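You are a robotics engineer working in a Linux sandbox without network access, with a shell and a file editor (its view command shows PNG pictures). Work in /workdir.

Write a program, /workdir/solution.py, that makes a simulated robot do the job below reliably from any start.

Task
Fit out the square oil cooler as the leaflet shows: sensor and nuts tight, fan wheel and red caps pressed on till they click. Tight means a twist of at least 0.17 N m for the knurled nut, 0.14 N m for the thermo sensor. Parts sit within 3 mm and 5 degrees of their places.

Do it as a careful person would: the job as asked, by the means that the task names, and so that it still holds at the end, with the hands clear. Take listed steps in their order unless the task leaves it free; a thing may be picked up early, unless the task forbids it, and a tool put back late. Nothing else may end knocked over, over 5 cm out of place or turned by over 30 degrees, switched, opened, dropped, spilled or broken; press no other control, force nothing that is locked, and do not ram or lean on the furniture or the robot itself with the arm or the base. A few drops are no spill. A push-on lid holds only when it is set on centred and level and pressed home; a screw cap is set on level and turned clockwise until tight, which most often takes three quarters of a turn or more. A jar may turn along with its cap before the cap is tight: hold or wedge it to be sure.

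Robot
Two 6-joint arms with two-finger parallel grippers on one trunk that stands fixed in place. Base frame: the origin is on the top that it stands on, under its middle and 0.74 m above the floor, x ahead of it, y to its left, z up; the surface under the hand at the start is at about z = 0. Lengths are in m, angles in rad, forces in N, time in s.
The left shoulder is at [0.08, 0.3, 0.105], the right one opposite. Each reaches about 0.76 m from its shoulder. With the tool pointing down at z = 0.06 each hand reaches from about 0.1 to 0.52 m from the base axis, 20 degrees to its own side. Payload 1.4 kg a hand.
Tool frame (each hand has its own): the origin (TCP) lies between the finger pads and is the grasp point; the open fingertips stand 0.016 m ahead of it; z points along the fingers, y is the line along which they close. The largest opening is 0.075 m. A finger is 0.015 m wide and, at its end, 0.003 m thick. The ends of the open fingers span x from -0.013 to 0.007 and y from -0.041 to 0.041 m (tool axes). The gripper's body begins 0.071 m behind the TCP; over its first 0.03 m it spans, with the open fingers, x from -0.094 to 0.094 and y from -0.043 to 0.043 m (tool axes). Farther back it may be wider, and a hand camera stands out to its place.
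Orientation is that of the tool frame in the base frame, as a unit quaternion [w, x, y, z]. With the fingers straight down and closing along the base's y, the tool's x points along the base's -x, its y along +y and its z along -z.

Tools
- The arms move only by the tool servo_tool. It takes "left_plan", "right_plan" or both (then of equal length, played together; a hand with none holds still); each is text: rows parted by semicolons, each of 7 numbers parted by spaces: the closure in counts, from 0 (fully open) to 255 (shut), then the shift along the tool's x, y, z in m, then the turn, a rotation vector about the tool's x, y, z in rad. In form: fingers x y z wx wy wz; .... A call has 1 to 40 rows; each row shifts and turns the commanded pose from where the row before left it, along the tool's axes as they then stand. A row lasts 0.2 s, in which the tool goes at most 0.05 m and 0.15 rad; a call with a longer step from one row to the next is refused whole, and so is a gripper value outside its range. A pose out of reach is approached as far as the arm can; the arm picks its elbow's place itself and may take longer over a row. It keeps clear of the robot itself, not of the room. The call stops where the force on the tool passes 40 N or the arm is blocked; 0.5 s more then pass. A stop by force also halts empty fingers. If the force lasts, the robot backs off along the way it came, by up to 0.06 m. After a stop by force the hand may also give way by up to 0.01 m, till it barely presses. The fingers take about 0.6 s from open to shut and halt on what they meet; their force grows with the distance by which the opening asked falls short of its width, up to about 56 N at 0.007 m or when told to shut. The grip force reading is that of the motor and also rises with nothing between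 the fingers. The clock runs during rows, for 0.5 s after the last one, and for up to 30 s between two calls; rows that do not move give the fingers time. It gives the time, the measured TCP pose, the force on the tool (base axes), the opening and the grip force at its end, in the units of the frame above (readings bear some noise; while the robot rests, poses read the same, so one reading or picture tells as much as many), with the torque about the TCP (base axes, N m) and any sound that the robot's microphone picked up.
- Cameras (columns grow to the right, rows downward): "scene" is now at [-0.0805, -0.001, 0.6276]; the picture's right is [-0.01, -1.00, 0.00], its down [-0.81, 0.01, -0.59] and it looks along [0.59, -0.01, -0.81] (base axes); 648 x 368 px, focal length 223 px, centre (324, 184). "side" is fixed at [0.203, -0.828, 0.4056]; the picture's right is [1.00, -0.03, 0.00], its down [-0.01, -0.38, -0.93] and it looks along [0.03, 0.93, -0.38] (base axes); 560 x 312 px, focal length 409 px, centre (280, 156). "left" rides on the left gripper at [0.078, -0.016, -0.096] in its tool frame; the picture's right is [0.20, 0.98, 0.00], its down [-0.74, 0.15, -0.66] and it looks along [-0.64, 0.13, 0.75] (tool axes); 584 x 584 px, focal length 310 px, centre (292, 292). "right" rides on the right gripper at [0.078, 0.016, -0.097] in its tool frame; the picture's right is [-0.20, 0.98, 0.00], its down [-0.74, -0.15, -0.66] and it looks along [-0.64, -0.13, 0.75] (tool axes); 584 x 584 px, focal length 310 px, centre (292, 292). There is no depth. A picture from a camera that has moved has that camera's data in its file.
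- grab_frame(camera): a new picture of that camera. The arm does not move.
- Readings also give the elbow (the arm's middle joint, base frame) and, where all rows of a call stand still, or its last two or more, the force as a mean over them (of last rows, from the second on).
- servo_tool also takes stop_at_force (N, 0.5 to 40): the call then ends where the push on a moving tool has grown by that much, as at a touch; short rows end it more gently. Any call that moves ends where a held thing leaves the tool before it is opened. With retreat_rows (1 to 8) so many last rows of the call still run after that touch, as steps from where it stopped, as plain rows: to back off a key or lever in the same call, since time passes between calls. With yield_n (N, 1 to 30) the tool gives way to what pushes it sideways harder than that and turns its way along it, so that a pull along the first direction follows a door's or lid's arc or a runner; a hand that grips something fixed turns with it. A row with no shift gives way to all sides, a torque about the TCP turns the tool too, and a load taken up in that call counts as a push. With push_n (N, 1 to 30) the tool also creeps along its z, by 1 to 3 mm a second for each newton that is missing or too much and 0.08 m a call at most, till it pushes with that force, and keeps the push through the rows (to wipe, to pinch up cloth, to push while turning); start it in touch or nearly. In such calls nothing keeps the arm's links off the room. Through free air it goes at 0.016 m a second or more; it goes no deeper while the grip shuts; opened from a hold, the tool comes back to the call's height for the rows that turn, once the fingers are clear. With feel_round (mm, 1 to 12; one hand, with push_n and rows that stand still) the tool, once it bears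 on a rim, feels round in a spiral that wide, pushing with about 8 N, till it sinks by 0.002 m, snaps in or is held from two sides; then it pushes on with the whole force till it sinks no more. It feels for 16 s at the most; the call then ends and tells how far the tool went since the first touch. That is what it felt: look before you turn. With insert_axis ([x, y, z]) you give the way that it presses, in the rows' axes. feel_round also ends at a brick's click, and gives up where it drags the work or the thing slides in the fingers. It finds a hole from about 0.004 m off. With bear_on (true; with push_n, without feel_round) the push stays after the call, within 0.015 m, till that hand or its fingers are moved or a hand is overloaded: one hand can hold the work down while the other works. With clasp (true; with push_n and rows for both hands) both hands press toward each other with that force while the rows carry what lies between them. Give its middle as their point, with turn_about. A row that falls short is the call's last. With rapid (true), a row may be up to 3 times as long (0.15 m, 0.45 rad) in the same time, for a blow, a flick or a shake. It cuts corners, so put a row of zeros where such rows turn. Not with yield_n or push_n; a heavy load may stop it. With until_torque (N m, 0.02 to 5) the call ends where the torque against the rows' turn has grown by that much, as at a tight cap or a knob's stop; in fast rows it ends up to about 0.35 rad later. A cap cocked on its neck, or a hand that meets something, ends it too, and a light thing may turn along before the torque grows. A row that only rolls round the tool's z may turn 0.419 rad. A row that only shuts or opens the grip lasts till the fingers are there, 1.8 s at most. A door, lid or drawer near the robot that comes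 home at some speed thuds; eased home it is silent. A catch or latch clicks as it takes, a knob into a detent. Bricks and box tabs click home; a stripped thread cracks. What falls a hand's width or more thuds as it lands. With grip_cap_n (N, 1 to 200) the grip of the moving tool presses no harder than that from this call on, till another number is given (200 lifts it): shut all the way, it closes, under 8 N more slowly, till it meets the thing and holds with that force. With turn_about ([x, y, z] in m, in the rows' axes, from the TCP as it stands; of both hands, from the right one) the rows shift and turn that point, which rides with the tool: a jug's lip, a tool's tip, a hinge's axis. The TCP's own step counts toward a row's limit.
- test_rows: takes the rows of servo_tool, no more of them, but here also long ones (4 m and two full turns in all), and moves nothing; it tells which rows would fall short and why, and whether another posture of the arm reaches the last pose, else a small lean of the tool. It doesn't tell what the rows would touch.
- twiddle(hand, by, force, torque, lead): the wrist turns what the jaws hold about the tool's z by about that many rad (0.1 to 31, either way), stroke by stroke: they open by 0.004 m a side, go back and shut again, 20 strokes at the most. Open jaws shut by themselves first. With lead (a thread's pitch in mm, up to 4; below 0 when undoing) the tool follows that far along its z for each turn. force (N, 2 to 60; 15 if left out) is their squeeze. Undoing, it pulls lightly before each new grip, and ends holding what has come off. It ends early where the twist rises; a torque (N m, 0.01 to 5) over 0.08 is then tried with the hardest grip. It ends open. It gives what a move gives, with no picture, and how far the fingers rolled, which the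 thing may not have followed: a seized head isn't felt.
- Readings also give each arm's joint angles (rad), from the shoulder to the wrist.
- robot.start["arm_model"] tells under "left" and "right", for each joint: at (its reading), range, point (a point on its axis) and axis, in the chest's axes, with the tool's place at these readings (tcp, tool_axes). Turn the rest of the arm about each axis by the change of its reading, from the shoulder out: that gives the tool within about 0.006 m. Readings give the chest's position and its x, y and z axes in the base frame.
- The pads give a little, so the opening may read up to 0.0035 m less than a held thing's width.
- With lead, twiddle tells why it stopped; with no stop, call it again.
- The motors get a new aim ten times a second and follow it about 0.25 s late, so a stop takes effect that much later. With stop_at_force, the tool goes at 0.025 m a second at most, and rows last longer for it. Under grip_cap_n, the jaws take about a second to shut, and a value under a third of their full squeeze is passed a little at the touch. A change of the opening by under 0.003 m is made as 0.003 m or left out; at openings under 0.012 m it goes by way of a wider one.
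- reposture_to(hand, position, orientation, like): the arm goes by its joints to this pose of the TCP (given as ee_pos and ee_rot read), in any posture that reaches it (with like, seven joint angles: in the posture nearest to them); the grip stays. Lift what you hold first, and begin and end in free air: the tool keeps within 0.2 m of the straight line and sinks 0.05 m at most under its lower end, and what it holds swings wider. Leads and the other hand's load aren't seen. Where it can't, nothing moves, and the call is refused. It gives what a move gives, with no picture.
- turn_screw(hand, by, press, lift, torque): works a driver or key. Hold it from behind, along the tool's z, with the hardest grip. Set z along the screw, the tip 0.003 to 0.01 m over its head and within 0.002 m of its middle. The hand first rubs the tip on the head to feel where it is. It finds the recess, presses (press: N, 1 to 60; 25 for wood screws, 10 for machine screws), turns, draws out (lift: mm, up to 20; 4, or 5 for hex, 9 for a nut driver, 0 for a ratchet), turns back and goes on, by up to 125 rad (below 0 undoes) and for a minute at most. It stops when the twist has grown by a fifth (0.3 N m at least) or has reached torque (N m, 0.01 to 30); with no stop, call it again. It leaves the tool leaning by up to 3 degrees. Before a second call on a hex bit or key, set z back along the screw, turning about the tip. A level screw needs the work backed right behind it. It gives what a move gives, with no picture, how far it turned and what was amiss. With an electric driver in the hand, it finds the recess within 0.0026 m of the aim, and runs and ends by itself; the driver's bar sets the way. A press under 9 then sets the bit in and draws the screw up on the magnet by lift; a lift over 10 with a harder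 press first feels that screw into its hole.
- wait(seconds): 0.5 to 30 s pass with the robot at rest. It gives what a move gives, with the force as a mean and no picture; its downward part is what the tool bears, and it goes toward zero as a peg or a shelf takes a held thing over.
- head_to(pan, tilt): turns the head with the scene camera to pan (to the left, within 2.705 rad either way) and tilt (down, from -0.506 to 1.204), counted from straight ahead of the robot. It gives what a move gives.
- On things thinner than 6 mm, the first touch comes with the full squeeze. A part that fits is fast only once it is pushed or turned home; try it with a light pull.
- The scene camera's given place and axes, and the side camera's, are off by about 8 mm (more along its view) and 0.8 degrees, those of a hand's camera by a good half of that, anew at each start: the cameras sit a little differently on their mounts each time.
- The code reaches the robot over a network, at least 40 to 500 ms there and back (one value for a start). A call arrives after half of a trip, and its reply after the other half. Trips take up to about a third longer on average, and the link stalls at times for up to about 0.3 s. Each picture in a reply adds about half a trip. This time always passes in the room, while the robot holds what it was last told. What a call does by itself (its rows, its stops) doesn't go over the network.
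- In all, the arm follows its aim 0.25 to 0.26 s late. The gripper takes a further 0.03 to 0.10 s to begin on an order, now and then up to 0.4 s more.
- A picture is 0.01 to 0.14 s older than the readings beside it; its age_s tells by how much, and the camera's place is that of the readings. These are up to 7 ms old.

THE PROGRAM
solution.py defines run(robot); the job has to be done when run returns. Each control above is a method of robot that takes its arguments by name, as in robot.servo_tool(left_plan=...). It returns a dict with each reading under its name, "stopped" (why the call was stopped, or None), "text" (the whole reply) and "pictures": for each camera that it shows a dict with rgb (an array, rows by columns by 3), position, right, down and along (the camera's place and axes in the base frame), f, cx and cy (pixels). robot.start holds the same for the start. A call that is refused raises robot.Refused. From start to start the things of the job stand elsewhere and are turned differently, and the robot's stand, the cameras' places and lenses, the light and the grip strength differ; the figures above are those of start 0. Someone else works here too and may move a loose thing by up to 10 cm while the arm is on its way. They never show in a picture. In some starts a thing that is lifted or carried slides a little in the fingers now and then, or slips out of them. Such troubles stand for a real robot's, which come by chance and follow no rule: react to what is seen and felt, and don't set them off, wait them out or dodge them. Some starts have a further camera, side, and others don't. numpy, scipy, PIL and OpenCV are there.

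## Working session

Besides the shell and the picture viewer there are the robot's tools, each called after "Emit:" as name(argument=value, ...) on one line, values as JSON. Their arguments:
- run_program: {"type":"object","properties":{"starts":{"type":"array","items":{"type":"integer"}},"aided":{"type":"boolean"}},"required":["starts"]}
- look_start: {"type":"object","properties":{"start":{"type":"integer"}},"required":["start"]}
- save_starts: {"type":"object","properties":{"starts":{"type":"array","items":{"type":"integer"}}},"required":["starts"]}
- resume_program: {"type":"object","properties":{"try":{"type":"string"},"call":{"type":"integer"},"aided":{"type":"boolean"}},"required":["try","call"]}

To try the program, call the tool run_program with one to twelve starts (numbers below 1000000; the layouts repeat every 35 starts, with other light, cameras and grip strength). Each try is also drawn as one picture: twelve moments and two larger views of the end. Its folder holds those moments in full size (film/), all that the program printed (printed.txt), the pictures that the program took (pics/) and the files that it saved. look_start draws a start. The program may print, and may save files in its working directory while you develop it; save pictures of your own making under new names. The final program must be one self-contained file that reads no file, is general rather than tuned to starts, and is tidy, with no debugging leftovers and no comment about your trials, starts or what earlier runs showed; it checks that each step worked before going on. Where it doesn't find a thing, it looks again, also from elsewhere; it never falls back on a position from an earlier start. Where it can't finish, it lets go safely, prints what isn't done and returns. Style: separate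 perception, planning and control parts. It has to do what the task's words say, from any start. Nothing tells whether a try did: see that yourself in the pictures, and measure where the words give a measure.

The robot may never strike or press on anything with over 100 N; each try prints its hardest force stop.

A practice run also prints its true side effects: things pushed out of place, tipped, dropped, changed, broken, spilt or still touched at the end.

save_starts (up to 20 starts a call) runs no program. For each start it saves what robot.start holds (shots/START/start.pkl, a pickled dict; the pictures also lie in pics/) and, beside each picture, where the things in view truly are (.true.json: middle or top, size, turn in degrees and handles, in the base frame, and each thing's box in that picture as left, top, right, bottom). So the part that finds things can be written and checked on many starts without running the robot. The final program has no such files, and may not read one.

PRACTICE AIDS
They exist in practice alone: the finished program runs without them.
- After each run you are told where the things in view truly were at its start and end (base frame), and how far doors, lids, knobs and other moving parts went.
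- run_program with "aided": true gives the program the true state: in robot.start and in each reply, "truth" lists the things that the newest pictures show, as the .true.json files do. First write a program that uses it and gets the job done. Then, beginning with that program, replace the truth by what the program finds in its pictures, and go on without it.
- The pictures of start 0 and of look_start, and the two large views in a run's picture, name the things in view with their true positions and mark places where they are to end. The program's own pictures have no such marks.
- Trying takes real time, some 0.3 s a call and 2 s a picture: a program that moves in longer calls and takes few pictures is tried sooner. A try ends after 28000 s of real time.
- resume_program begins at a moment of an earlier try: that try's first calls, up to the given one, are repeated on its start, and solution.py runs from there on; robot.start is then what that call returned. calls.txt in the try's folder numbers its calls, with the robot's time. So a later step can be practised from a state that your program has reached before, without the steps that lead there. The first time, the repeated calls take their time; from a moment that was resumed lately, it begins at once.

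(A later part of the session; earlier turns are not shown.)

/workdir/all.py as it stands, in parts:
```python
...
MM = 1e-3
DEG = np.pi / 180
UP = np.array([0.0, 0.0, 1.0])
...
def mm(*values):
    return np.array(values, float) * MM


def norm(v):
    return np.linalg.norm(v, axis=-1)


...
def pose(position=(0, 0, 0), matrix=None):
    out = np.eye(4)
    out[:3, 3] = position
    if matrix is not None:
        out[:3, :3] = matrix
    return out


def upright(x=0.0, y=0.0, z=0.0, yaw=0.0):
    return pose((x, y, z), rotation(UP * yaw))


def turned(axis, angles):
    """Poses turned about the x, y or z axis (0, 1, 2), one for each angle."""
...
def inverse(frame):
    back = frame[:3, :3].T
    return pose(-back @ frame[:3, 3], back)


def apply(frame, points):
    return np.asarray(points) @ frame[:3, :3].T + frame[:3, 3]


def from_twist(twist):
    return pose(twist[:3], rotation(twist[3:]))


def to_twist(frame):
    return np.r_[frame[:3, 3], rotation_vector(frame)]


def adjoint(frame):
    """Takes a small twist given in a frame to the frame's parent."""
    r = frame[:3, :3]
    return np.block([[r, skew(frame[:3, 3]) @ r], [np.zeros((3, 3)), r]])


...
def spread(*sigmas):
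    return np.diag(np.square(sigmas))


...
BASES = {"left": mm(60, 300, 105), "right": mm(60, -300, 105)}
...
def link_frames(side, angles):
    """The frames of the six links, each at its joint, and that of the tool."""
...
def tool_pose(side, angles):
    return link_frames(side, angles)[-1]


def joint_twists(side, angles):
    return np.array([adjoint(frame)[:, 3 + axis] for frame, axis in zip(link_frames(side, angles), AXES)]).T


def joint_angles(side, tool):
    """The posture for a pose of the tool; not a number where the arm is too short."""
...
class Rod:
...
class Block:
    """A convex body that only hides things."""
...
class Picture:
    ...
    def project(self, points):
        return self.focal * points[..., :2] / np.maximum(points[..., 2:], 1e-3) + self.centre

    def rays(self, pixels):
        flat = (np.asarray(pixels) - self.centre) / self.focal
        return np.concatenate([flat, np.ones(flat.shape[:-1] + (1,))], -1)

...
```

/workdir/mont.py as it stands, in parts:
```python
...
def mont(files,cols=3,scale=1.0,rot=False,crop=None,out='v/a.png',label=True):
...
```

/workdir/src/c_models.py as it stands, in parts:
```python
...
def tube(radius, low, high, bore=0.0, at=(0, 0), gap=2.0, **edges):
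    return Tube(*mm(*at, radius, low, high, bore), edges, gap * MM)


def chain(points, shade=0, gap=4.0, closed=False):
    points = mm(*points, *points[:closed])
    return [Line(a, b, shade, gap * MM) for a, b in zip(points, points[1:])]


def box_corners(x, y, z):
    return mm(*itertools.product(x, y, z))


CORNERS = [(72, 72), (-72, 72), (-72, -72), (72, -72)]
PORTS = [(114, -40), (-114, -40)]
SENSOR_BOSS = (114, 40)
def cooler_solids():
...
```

```bash
cd /workdir && cat plot.py | head -30; cat > t1.py <<'E'
from lib import *
from plot import panel
ims=[];D={}
for run in('005_start1','005_start6','005_start10','006_start14','007_start16'):
  L=[l for l in pickle.load(open(f'runs/{run}/log.pkl','rb')) if l['kind']=='move' and l['h']=='left']
  from dev import pose as rp
  q=np.array([joint_angles('left',pose(*rp(l['r'],'left'))) for l in L]);c=np.array([joint_angles('left',pose(*l['cmd'])) for l in L])
  dq=np.diff(q,axis=0)*1e3;lag=(c-q)[1:]*1e3;D[run]=(dq,lag)
  print(run,len(L))
  for lo,hi in((4,30),(30,3000)):
    print(lo,' '.join('%5.1f(%.1f)/%5.1f(%.1f) |'%tuple(f(lag[(s*dq[:,j]>lo)&(s*dq[:,j]<hi),j]) for s in(1,-1) for f in(np.nanmedian,lambda x:1.48*np.nanmedian(abs(x-np.nanmedian(x))))) for j in range(6)))
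E
python t1.py 2>/dev/null
```

```text
import cv2,numpy as np
def panel(series,title='',w=300,h=220,line=False):
    im=np.full((h,w,3),255,np.uint8)
    X=np.concatenate([np.asarray(s[0],float) for s in series]);Y=np.concatenate([np.asarray(s[1],float) for s in series])
    x0,x1,y0,y1=X.min(),X.max()+1e-9,Y.min(),Y.max()+1e-9
    P=lambda x,y:(int(8+(x-x0)/(x1-x0)*(w-16)),int(h-8-(y-y0)/(y1-y0)*(h-30)))
    if y0<0<y1: cv2.line(im,P(x0,0),P(x1,0),(200,200,200))
    if x0<0<x1: cv2.line(im,P(0,y0),P(0,y1),(200,200,200))
    for k,s in enumerate(series):
        c=[(0,0,255),(0,160,0),(255,0,0),(0,0,0),(200,0,200),(0,180,200)][k%6]
        pts=[P(x,y) for x,y in zip(*s)]
        for p in pts: cv2.circle(im,p,2,c,-1)
        if line: cv2.polylines(im,[np.array(pts)],False,c)
    cv2.putText(im,f'{title} x[{x0:.3g},{x1:.3g}] y[{y0:.3g},{y1:.3g}]',(2,12),0,.38,(0,0,0));cv2.rectangle(im,(0,0),(w-1,h-1),(0,0,0))
    return im
005_start1 40
4   7.7(1.2)/  nan(nan) |  14.0(0.0)/ -3.2(0.0) |   7.1(2.3)/-14.8(0.0) |   4.5(0.3)/ -3.1(1.7) |   3.9(1.5)/ -4.4(0.0) |   nan(nan)/ -1.5(0.8) |
30   4.2(4.1)/ -3.2(3.0) |  10.5(2.5)/ -7.3(4.7) |   6.0(2.9)/-13.8(2.6) |  11.4(3.1)/ -7.2(2.3) |   7.3(3.9)/ -9.2(3.9) |   8.7(3.0)/ -7.3(5.2) |
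005_start6 40
4   2.2(5.2)/ -7.1(2.2) |   2.3(0.0)/ -4.9(0.0) |   6.9(1.1)/ -4.7(4.0) |   4.0(7.2)/  1.8(0.0) |   3.5(2.6)/ -2.8(4.7) |  -0.5(0.0)/  nan(nan) |
30   4.9(3.2)/ -5.2(2.9) |   7.0(4.8)/ -8.4(3.5) |   7.3(2.7)/ -8.8(4.8) |   7.0(2.9)/ -5.9(4.2) |   9.3(1.3)/ -8.4(4.4) |   4.9(4.2)/ -7.8(3.7) |
005_start10 40
4   0.1(0.7)/ -4.0(0.0) |   0.9(2.1)/-11.9(4.0) |  13.0(1.1)/ -1.7(3.0) |   6.4(1.9)/  7.3(0.0) |   1.6(3.5)/ -4.1(4.4) |   3.0(0.0)/ -2.5(6.6) |
30   4.2(2.7)/ -4.7(3.0) |   4.4(3.5)/ -8.6(3.7) |   9.0(4.5)/ -9.5(3.7) |   9.3(2.1)/ -8.7(3.6) |   3.8(3.6)/ -7.3(3.1) |   7.4(4.4)/ -8.3(3.5) |
006_start14 95
4   4.6(2.0)/ -3.5(1.6) |  10.7(1.9)/ -8.1(1.9) |   4.7(2.2)/-10.8(5.0) |   9.3(3.1)/ -4.6(1.9) |   3.5(1.9)/ -5.7(1.6) |   4.3(2.3)/ -4.6(1.5) |
30   4.9(0.0)/  nan(nan) |   nan(nan)/  nan(nan) |   1.9(1.0)/-20.6(1.0) |  13.4(1.3)/ -3.5(2.3) |   nan(nan)/ -6.4(0.0) |   8.3(0.0)/  nan(nan) |
007_start16 351
4   7.5(4.2)/  0.8(3.0) |   8.0(3.5)/-10.9(2.2) |   5.0(5.6)/-13.1(10.5) |   9.6(5.0)/ -4.5(4.0) |   3.9(6.2)/ 15.1(15.6) |   8.3(5.8)/ -1.2(6.2) |
30   8.0(4.1)/ -4.1(2.4) |  12.0(4.8)/ -9.4(3.6) |   4.4(4.8)/-16.4(6.8) |   9.4(5.1)/ -3.4(3.7) |   6.5(2.1)/ 40.8(2.1) |  10.6(3.3)/ -3.3(2.4) |
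```

```bash
cd /workdir && cat > t1.py <<'E'
from lib import *
L=pickle.load(open('runs/004_start0/log.pkl','rb'))
def cr(i,u,v,r,g=.7,rot=True):
    im=np.pad(np.array(L[i]['pic']['rgb'])[...,::-1],((r,r),(r,r),(0,0)))[v:v+2*r,u:u+2*r]
    return cv2.resize(((im[::-1,::-1]/255.)**g*255).astype('u1'),(520,520),interpolation=cv2.INTER_CUBIC)
mont([cr(7,310,230,120),cr(5,300,200,120),cr(56,290,220,90),cr(3,250,220,70),cr(61,330,170,230),cr(3,100,228,40)],3)
E
python t1.py
```

```text
(no output)
```

View /workdir/v/a.png

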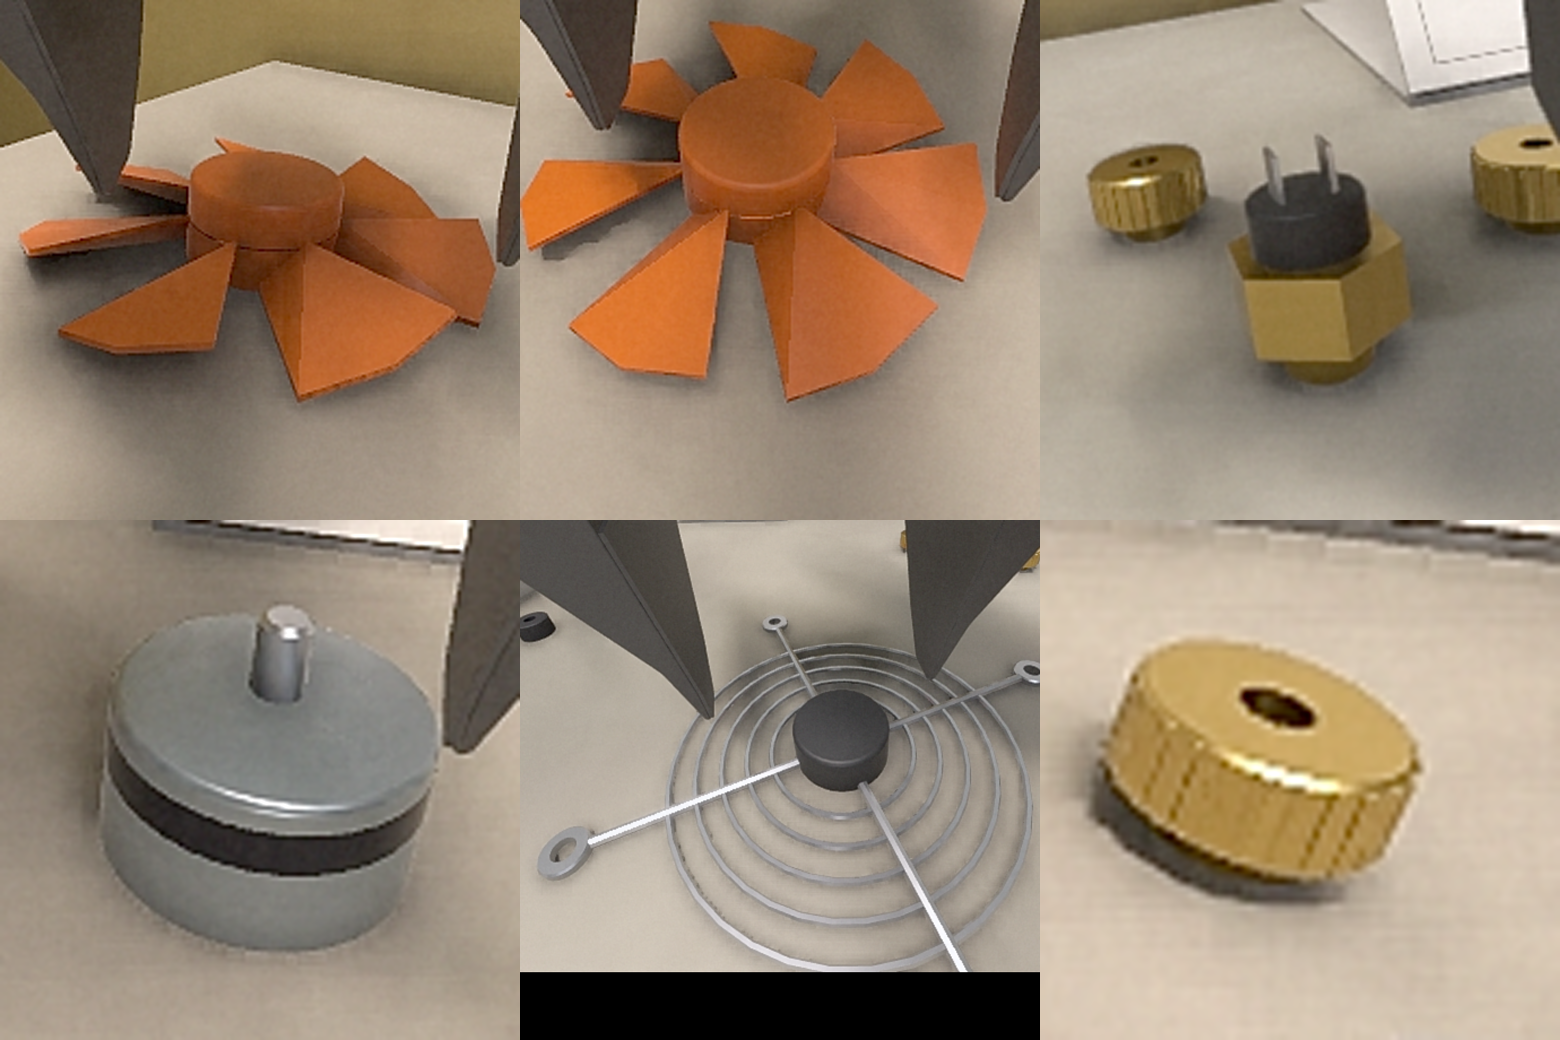

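```bash
cd /workdir && cat > t1.py <<'E'
from lib import *
L=pickle.load(open('runs/004_start0/log.pkl','rb'))
# back-project wheel corners seen in picture 5 (flipped crop)
l=L[5];p=Picture(l['pic'])
def bp(x,y,z):
    u=np.array([300+120-x*240/520,200+120-y*240/520]);d=p.read_pose[:3,:3]@p.rays(u);o=p.read_pose[:3,3];return (o+d*(z*MM-o[2])/d[2])[:2]
c=bp(237,130,24)
for n,(x,y,z) in dict(rt=(285,208,14),rb=(237,243,1),ob=(268,400,1),om=(348,372,7),ot=(416,305,14),rt2=(207,210,14),ob2=(50,328,1),om2=(105,372,7),ot2=(186,378,14)).items():
    v=(bp(x,y,z)-c)/MM;print(n,norm(v).round(1),np.degrees(np.arctan2(v[1],v[0])).round(1))
print([t for t in l['truth'] if 'wheel' in t['name']])
E
python t1.py
```

```text
rt 22.8 -115.0
rb 20.2 -148.4
ob 62.7 -142.3
om 64.4 -126.1
ot 63.2 -107.6
rt2 20.8 -170.5
ob2 62.7 165.8
om2 64.8 -175.2
ot2 64.2 -158.2
[{'name': 'fan wheel', 'centre': [0.497, 0.45, 0.012], 'size': [0.124, 0.125, 0.024], 'yaw': -87.0, 'tilt': 0, 'foot_top_z': [0.0, 0.024]}]
```

```bash
cd /workdir && cat >> src/c_models.py <<'E'

def shroud_solids():
    out = [tube(69.9, 0, 60, 66.9, gap=4, t=0, h=0, f=-1, i=1, s=-1),
           tube(27.85, 0, 14, 25.3, t=0, h=0, f=-1), tube(25.3, 0, 5)]
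    for corner in CORNERS:
        spoke = upright(yaw=np.arctan2(corner[1], corner[0]))
        out += [tube(8.74, 0.6, 59.7, 3.61, corner, t=0, h=-1, s=-1, f=-1),
                Block(apply(spoke, box_corners((69, 93), (-2, 2), (0, 60)))),
                Rod(*apply(spoke, mm((30, 0, 3.2), (64, 0, 3.2))), 4.3 * MM, -1, 3 * MM)]
    return out


def guard_solids():
    out = [tube(15, 0, 17, t=0, s=-1, f=-1)]
    out += [tube(radius + 0.8, 1, 1, radius - 0.8, gap=5, t=0, h=0) for radius in (25, 35, 45, 55, 65)]
    for corner in CORNERS:
        spoke = upright(yaw=np.arctan2(corner[1], corner[0]))
        out += [tube(7.5, 0, 2, 3.8, corner, t=0, h=0),
                Rod(*apply(spoke, mm((17, 0, 1.3), (94, 0, 1.3))), 1.3 * MM)]
    return out


def wheel_solids():
    out = [tube(17, 14, 24, t=0, s=0, f=0), tube(17, 0, 14)]
    blade = np.array([(18, -6, 1), (59.6, -18.8, 1), (62.5, 0, 7), (59.6, 18.8, 14), (18, 4, 14)])
    for turn in turned(2, np.arange(7) * 2 * np.pi / 7):
        corners = apply(turn, blade)
        out += chain(corners) + [Block(mm(*corners, *(corners - UP)))]
    return out


def motor_solids():
    return [tube(24, 0, 27, t=0, s=0, f=0), tube(24, 14, 21, t=1, f=-1), tube(4, 27, 39.5, s=0, t=0)]


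def sensor_solids():
    foot, top = ([apply(turn, (0, 13.3, z)) for turn in turned(2, np.arange(6) * np.pi / 3)] for z in (8, 20))
    out = chain(foot, 0, 2, True) + chain(top, 0, 2, True) + [Block(mm(*foot, *top))]
    out += [line for edge in zip(foot, top) for line in chain(edge, 0, 2)]
    return out + [tube(8.5, 20, 28, t=0, s=-1, f=-1), tube(6.5, 0, 8, s=0, f=0)]


def finger_outline(width):
    edge = np.array([(5.4, 24.2, -50), (5.6, 16.5, -32), (5.6, 8.5, -13), (5.5, 6.1, 0), (4.9, 3.8, 16),
                     (4.9, 0.8, 16), (-6.3, 0.8, 15), (-18.1, 0.8, 2), (-30.6, 1.6, -12), (-52.4, 3.05, -36)])
    edge[:, 1] += width / 2 / MM
    return chain(edge, -1, 2.5) + chain(edge[::-1] * (1, -1, 1), -1, 2.5)


def gripper_blocks(width):
    """What the gripper hides from its own camera."""
    sections = ((17, -7, 5), (-13, -33, 10), (-62, -82, 32))
    rings = [box_corners((back, 7), (0, thick), (z,)) + (0, width / 2, 0) for z, back, thick in sections]
    fingers = [Block(np.vstack(pair) * (1, side, 1)) for pair in zip(rings, rings[1:]) for side in (1, -1)]
    return fingers + [Block(box_corners((-90, 0), (-50, 50), (-120, -62)))]


@dataclass
class Bulk:
    """The room that a thing takes up: an upright box whose upright edges are rounded."""
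    middle: np.ndarray
    half: np.ndarray
    rounding: float


def post(radius, high, at=(0, 0)):
    return Bulk(mm(*at, high / 2), mm(0, 0, high / 2), radius * MM)


def crate(x, y, z):
    ends = mm(x, y, z)
    return Bulk(ends.mean(1), np.ptp(ends, axis=1) / 2, 0.0)


def wreath(count, radius, z, size):
    """Balls (x, y, z, radius) in a ring."""
    angles = (np.arange(count) + 0.5) * 2 * np.pi / count
    return [(radius * np.cos(angle), radius * np.sin(angle), z, size) for angle in angles]


@dataclass(eq=False)
class Kind:
    name: str
    count: int
    radius: float
    height: float
    folds: int              # how often it looks the same in one turn; 0 where it is round
    solids: list
    bulks: list = None      # it as an obstacle
    balls: list = None      # it as a load

    def __post_init__(self):
        size = min(self.radius, self.height / 2)
        self.bulks = self.bulks or [post(self.radius, self.height)]
        self.balls = mm(*(self.balls or wreath(4, self.radius - size, size, size)))
        self.radius, self.height = mm(self.radius, self.height)


COOLER = Kind("oil cooler", 1, 150, 138, 1, cooler_solids(),
              [crate((-138, 138), (-86, 86), (0, 46)), post(12.7, 55.4, SENSOR_BOSS)]
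              + [post(3, 138, corner) for corner in CORNERS] + [post(9, 64, port) for port in PORTS])
SHROUD = Kind("fan shroud", 1, 110, 60, 4, shroud_solids(),
              [post(9, 60, corner) for corner in CORNERS] + [post(28, 14)]
              + [post(4, 60, at[:2]) for at in wreath(32, 68.5, 0, 0) + wreath(4, 82, 0, 0)],
              wreath(12, 55, 15, 15) + wreath(4, 102, 9, 9) + wreath(4, 102, 51, 9) + wreath(4, 20, 15, 15))
GUARD = Kind("fan guard", 1, 109, 17, 4, guard_solids(),
             [post(15, 17), post(68, 3)] + [post(8, 3, corner) for corner in CORNERS],
             wreath(20, 62, 5, 5) + wreath(12, 38, 5, 5) + wreath(4, 102, 7, 7) + wreath(4, 82, 5, 5))
WHEEL = Kind("fan wheel", 1, 62.5, 24, 7, wheel_solids(), [post(17, 24), post(62.5, 14)],
             wreath(16, 55, 7, 7) + wreath(8, 30, 7, 7))
MOTOR = Kind("fan motor", 1, 24, 40, 0, motor_solids(), [post(24, 28), post(4, 40)])
SENSOR = Kind("thermo sensor", 1, 13.3, 35, 6, sensor_solids())
CAP = Kind("port cap", 2, 13, 16, 0, [tube(13, 0, 15.7, t=0, s=0, f=0)])
SPACER = Kind("rubber spacer", 4, 10, 12, 0, [tube(10, 0, 12, 3.6, t=0, h=0, s=-1, f=-1)])
NUT = Kind("knurled nut", 4, 12, 16, 0, [tube(12, 6, 15.7, 3, t=0, h=-1, s=0, f=0), tube(7, 0, 6, s=0, f=0)])


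E
cat > src/e_belief.py <<'E'
# ======================================================================================
# Perception: what is believed about arms, cameras and things, and how pictures change it
# ======================================================================================

class Belief:
    """An extended Kalman filter. Each member owns a slot of it and takes its corrections."""

    def __init__(self):
        self.members, self.covariance = [], np.zeros((0, 0))

    def enrol(self, member, covariance):
        first = len(self.covariance)
        self.members.append(member)
        self.covariance = block_diag(self.covariance, covariance)
        return slice(first, len(self.covariance))

    def forget(self, slot, covariance, kept=0.0):
        self.covariance[slot] *= kept
        self.covariance[:, slot] *= kept
        self.covariance[slot, slot] += covariance

    def redefine(self, slot, slope):
        self.covariance[slot] = slope @ self.covariance
        self.covariance[:, slot] = self.covariance @ slope.T

    def learn(self, link, observer, information, pull):
        """Takes in a measure of the twist by which the link is off, as the observer sees it."""
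        back, slope = inverse(link.frame(observer)), link.slope(observer)
        cross = self.covariance @ slope.T
        gain = cross @ np.linalg.inv(np.eye(6) + information @ slope @ cross)
        change = np.zeros(len(cross))
        for _ in range(2):
            bent = to_twist(back @ link.frame(observer)) - slope @ change
            step = gain @ (pull - information @ bent) - change
            change += step
            for member in self.members:
                member.correct(step[member.slot])
        self.covariance -= gain @ information @ cross.T
        self.covariance = (self.covariance + self.covariance.T) / 2


class Base:
    def __init__(self):
        self.belief = Belief()

    def frame(self):
        return np.eye(4)

    def jacobian(self):
        return np.zeros((6, len(self.belief.covariance)))


class Link:
    """A pose that rides on a parent and is known only roughly."""

    def __init__(self, parent, local, covariance):
        self.parent, self.local, self.belief = parent, local, parent.belief
        self.slot = self.belief.enrol(self, covariance)

    def frame(self, observer=None):
        frame = self.parent.frame() @ self.local
        return frame if observer is None else inverse(observer.frame()) @ frame

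    def jacobian(self):
        out = self.parent.jacobian()
        out[:, self.slot] = adjoint(self.frame())
        return out

    def slope(self, observer):
        return adjoint(inverse(self.frame())) @ (self.jacobian() - observer.jacobian())

    def doubt(self, observer):
        slope = self.slope(observer)
        return slope @ self.belief.covariance @ slope.T

    def correct(self, change):
        self.local = self.local @ from_twist(change)

    def loosen(self, covariance):
        self.belief.forget(self.slot, covariance, kept=1.0)

    def put(self, parent, local, covariance):
        self.parent, self.local = parent, local
        self.belief.forget(self.slot, covariance)

    def pass_to(self, parent):
        self.belief.redefine(self.slot, self.slope(parent))
        self.parent, self.local = parent, self.frame(parent)


def flat_spread(shift, turn):
    """The doubt about a thing that stands on something level."""
    return spread(shift, shift, 0.1 * MM, 0.05 * DEG, 0.05 * DEG, turn)


class Thing(Link):
    def __init__(self, kind, base):
        super().__init__(base, np.eye(4), np.zeros((6, 6)))
        self.kind, self.known = kind, False

    def put(self, parent, local, covariance):
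        super().put(parent, local, covariance)
        self.known = True

    @property
    def place(self):
        return self.frame()[:3, 3]


class Hand:
    """An arm's readings, and the errors in its joint angles: a lasting and a passing part."""
    LASTING = spread(0.5, 0.5, 0.5, 1.2, 2.2, 3.2) * DEG ** 2
    PASSING = spread(4, 3, 4, 4, 4, 4) * 1e-6
    MOUNTS = {"left": from_twist(mm(78.3, -16.35, -96.8, -599.4, -488.1, 1303.7)),
              "right": from_twist(mm(78.3, 16.35, -96.8, -515.0, -632.3, 1689.8))}

    def __init__(self, side, base, reply):
        self.side, self.belief = side, base.belief
        self.slot = self.belief.enrol(self, block_diag(self.LASTING, self.PASSING))
        self.errors = np.zeros((2, 6))
        self.camera = Link(self, self.MOUNTS[side], spread(*mm(3, 3, 5), *[0.3 * DEG] * 3))
        self.read_angles = None
        self.note(reply)

    def note(self, reply):
        def reading(name):
            return np.array(reply[f"{self.side}_{name}"], float)

        self.read_pose = pose(reading("ee_pos"), Rotation.from_quat(np.roll(reading("ee_rot"), -1)).as_matrix())
        self.width, self.squeeze = float(reading("width")), float(reading("grip_force"))
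        self.force, self.torque = reading("wrist_force"), reading("ft_torque")
        before, self.read_angles = self.read_angles, joint_angles(self.side, self.read_pose)
        kept = 0.0 if before is None else np.exp(-0.01 - norm(self.read_angles - before) / 0.8)
        self.errors[1] *= kept
        self.belief.forget(slice(self.slot.start + 6, self.slot.stop), (1 - kept ** 2) * self.PASSING, kept)

    @property
    def error(self):
        return self.errors.sum(0)

    @property
    def angles(self):
        return self.read_angles + self.error

    def frame(self):
        return tool_pose(self.side, self.angles)

    def jacobian(self):
        out = np.zeros((6, len(self.belief.covariance)))
        out[:, self.slot] = np.tile(joint_twists(self.side, self.angles), 2)
        return out

    def correct(self, change):
        self.errors += change.reshape(2, 6)


E
cat > src/c_robot.py <<'E'
def robot_balls(side, angles, width, load=()):
    """Centres and radii of balls that cover an arm and its load; the first ten are the long links."""
    finger = mm((-1, 2, 12.5, 3.5), (-2, 2.5, 5, 5), (-10, 2, 4, 4), (-1, 3.5, -5, 5.5), (-12, 3, -7, 6),
                (-22, 2, -8, 4), (-1, 6, -18, 7), (-16, 5, -21, 8), (-32, 4, -23, 7), (-3, 9, -32, 9),
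                (-24, 8, -38, 11), (-45, 6, -38, 8), (-7, 13, -48, 13), (-35, 12, -54, 13), (-62, 8, -51, 10),
                (-76, 7, -56, 8), (-89, 6, -58, 7))
    finger[:, 1] += width / 2
    stalk = -17 if side == "left" else 17
    body = mm(*[(x, y, -83, 12) for x in (-10, -33, -57, -80) for y in (-31, -10, 10, 31)],
              *[(x, stalk * (x + 15) / 100, -110, 8) for x in (0, 20, 40, 60)],
              (85, stalk, -104, 16), (-44, 0, -118, 33), (-44, 0, -150, 33), (-44, 0, -180, 34))
    shapes = {1: mm(*[(0, 0, z, 46) for z in (80, 140, 200, 264)]),
              2: mm(*[(x, 0, 60, 40) for x in (20, 65, 110, 155, 200, 245)]),
              3: mm((35, 0, 15, 40), (74, 0, 65, 36)),
              6: np.vstack([finger, finger * (1, -1, 1, 1), body, np.reshape(load, (-1, 4))])}
    frames = link_frames(side, angles)
    centres = [balls[:, :3] @ np.swapaxes(frames[link][..., :3, :3], -1, -2) + frames[link][..., None, :3, 3]
               for link, balls in shapes.items()]
    return np.concatenate(centres, -2), np.concatenate([balls[:, 3] for balls in shapes.values()])


E
cat > t1.py <<'E'
from lib import *
ims=[]
for s in(25,0,9,26):
    st=pickle.load(open(f'shots/{s}/start.pkl','rb'))
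    p=Picture(st['pictures']['side' if s==25 else 'scene']);b=Base();im=cv2.resize(p.rgb[...,::-1],None,fx=1.4,fy=1.4)
    for h in BASES:
        H=Hand(h,b,st);c,r=robot_balls(h,H.angles,H.width);c=apply(inverse(p.read_pose),c)
        for u,rr in zip(p.project(c),r*p.focal/c[:,2]): cv2.circle(im,tuple((u*1.4).astype(int)),int(rr*1.4),(0,255,0),1)
    ims.append(im)
mont(ims,2)
E
python t1.py
```

```text
(no output)
```

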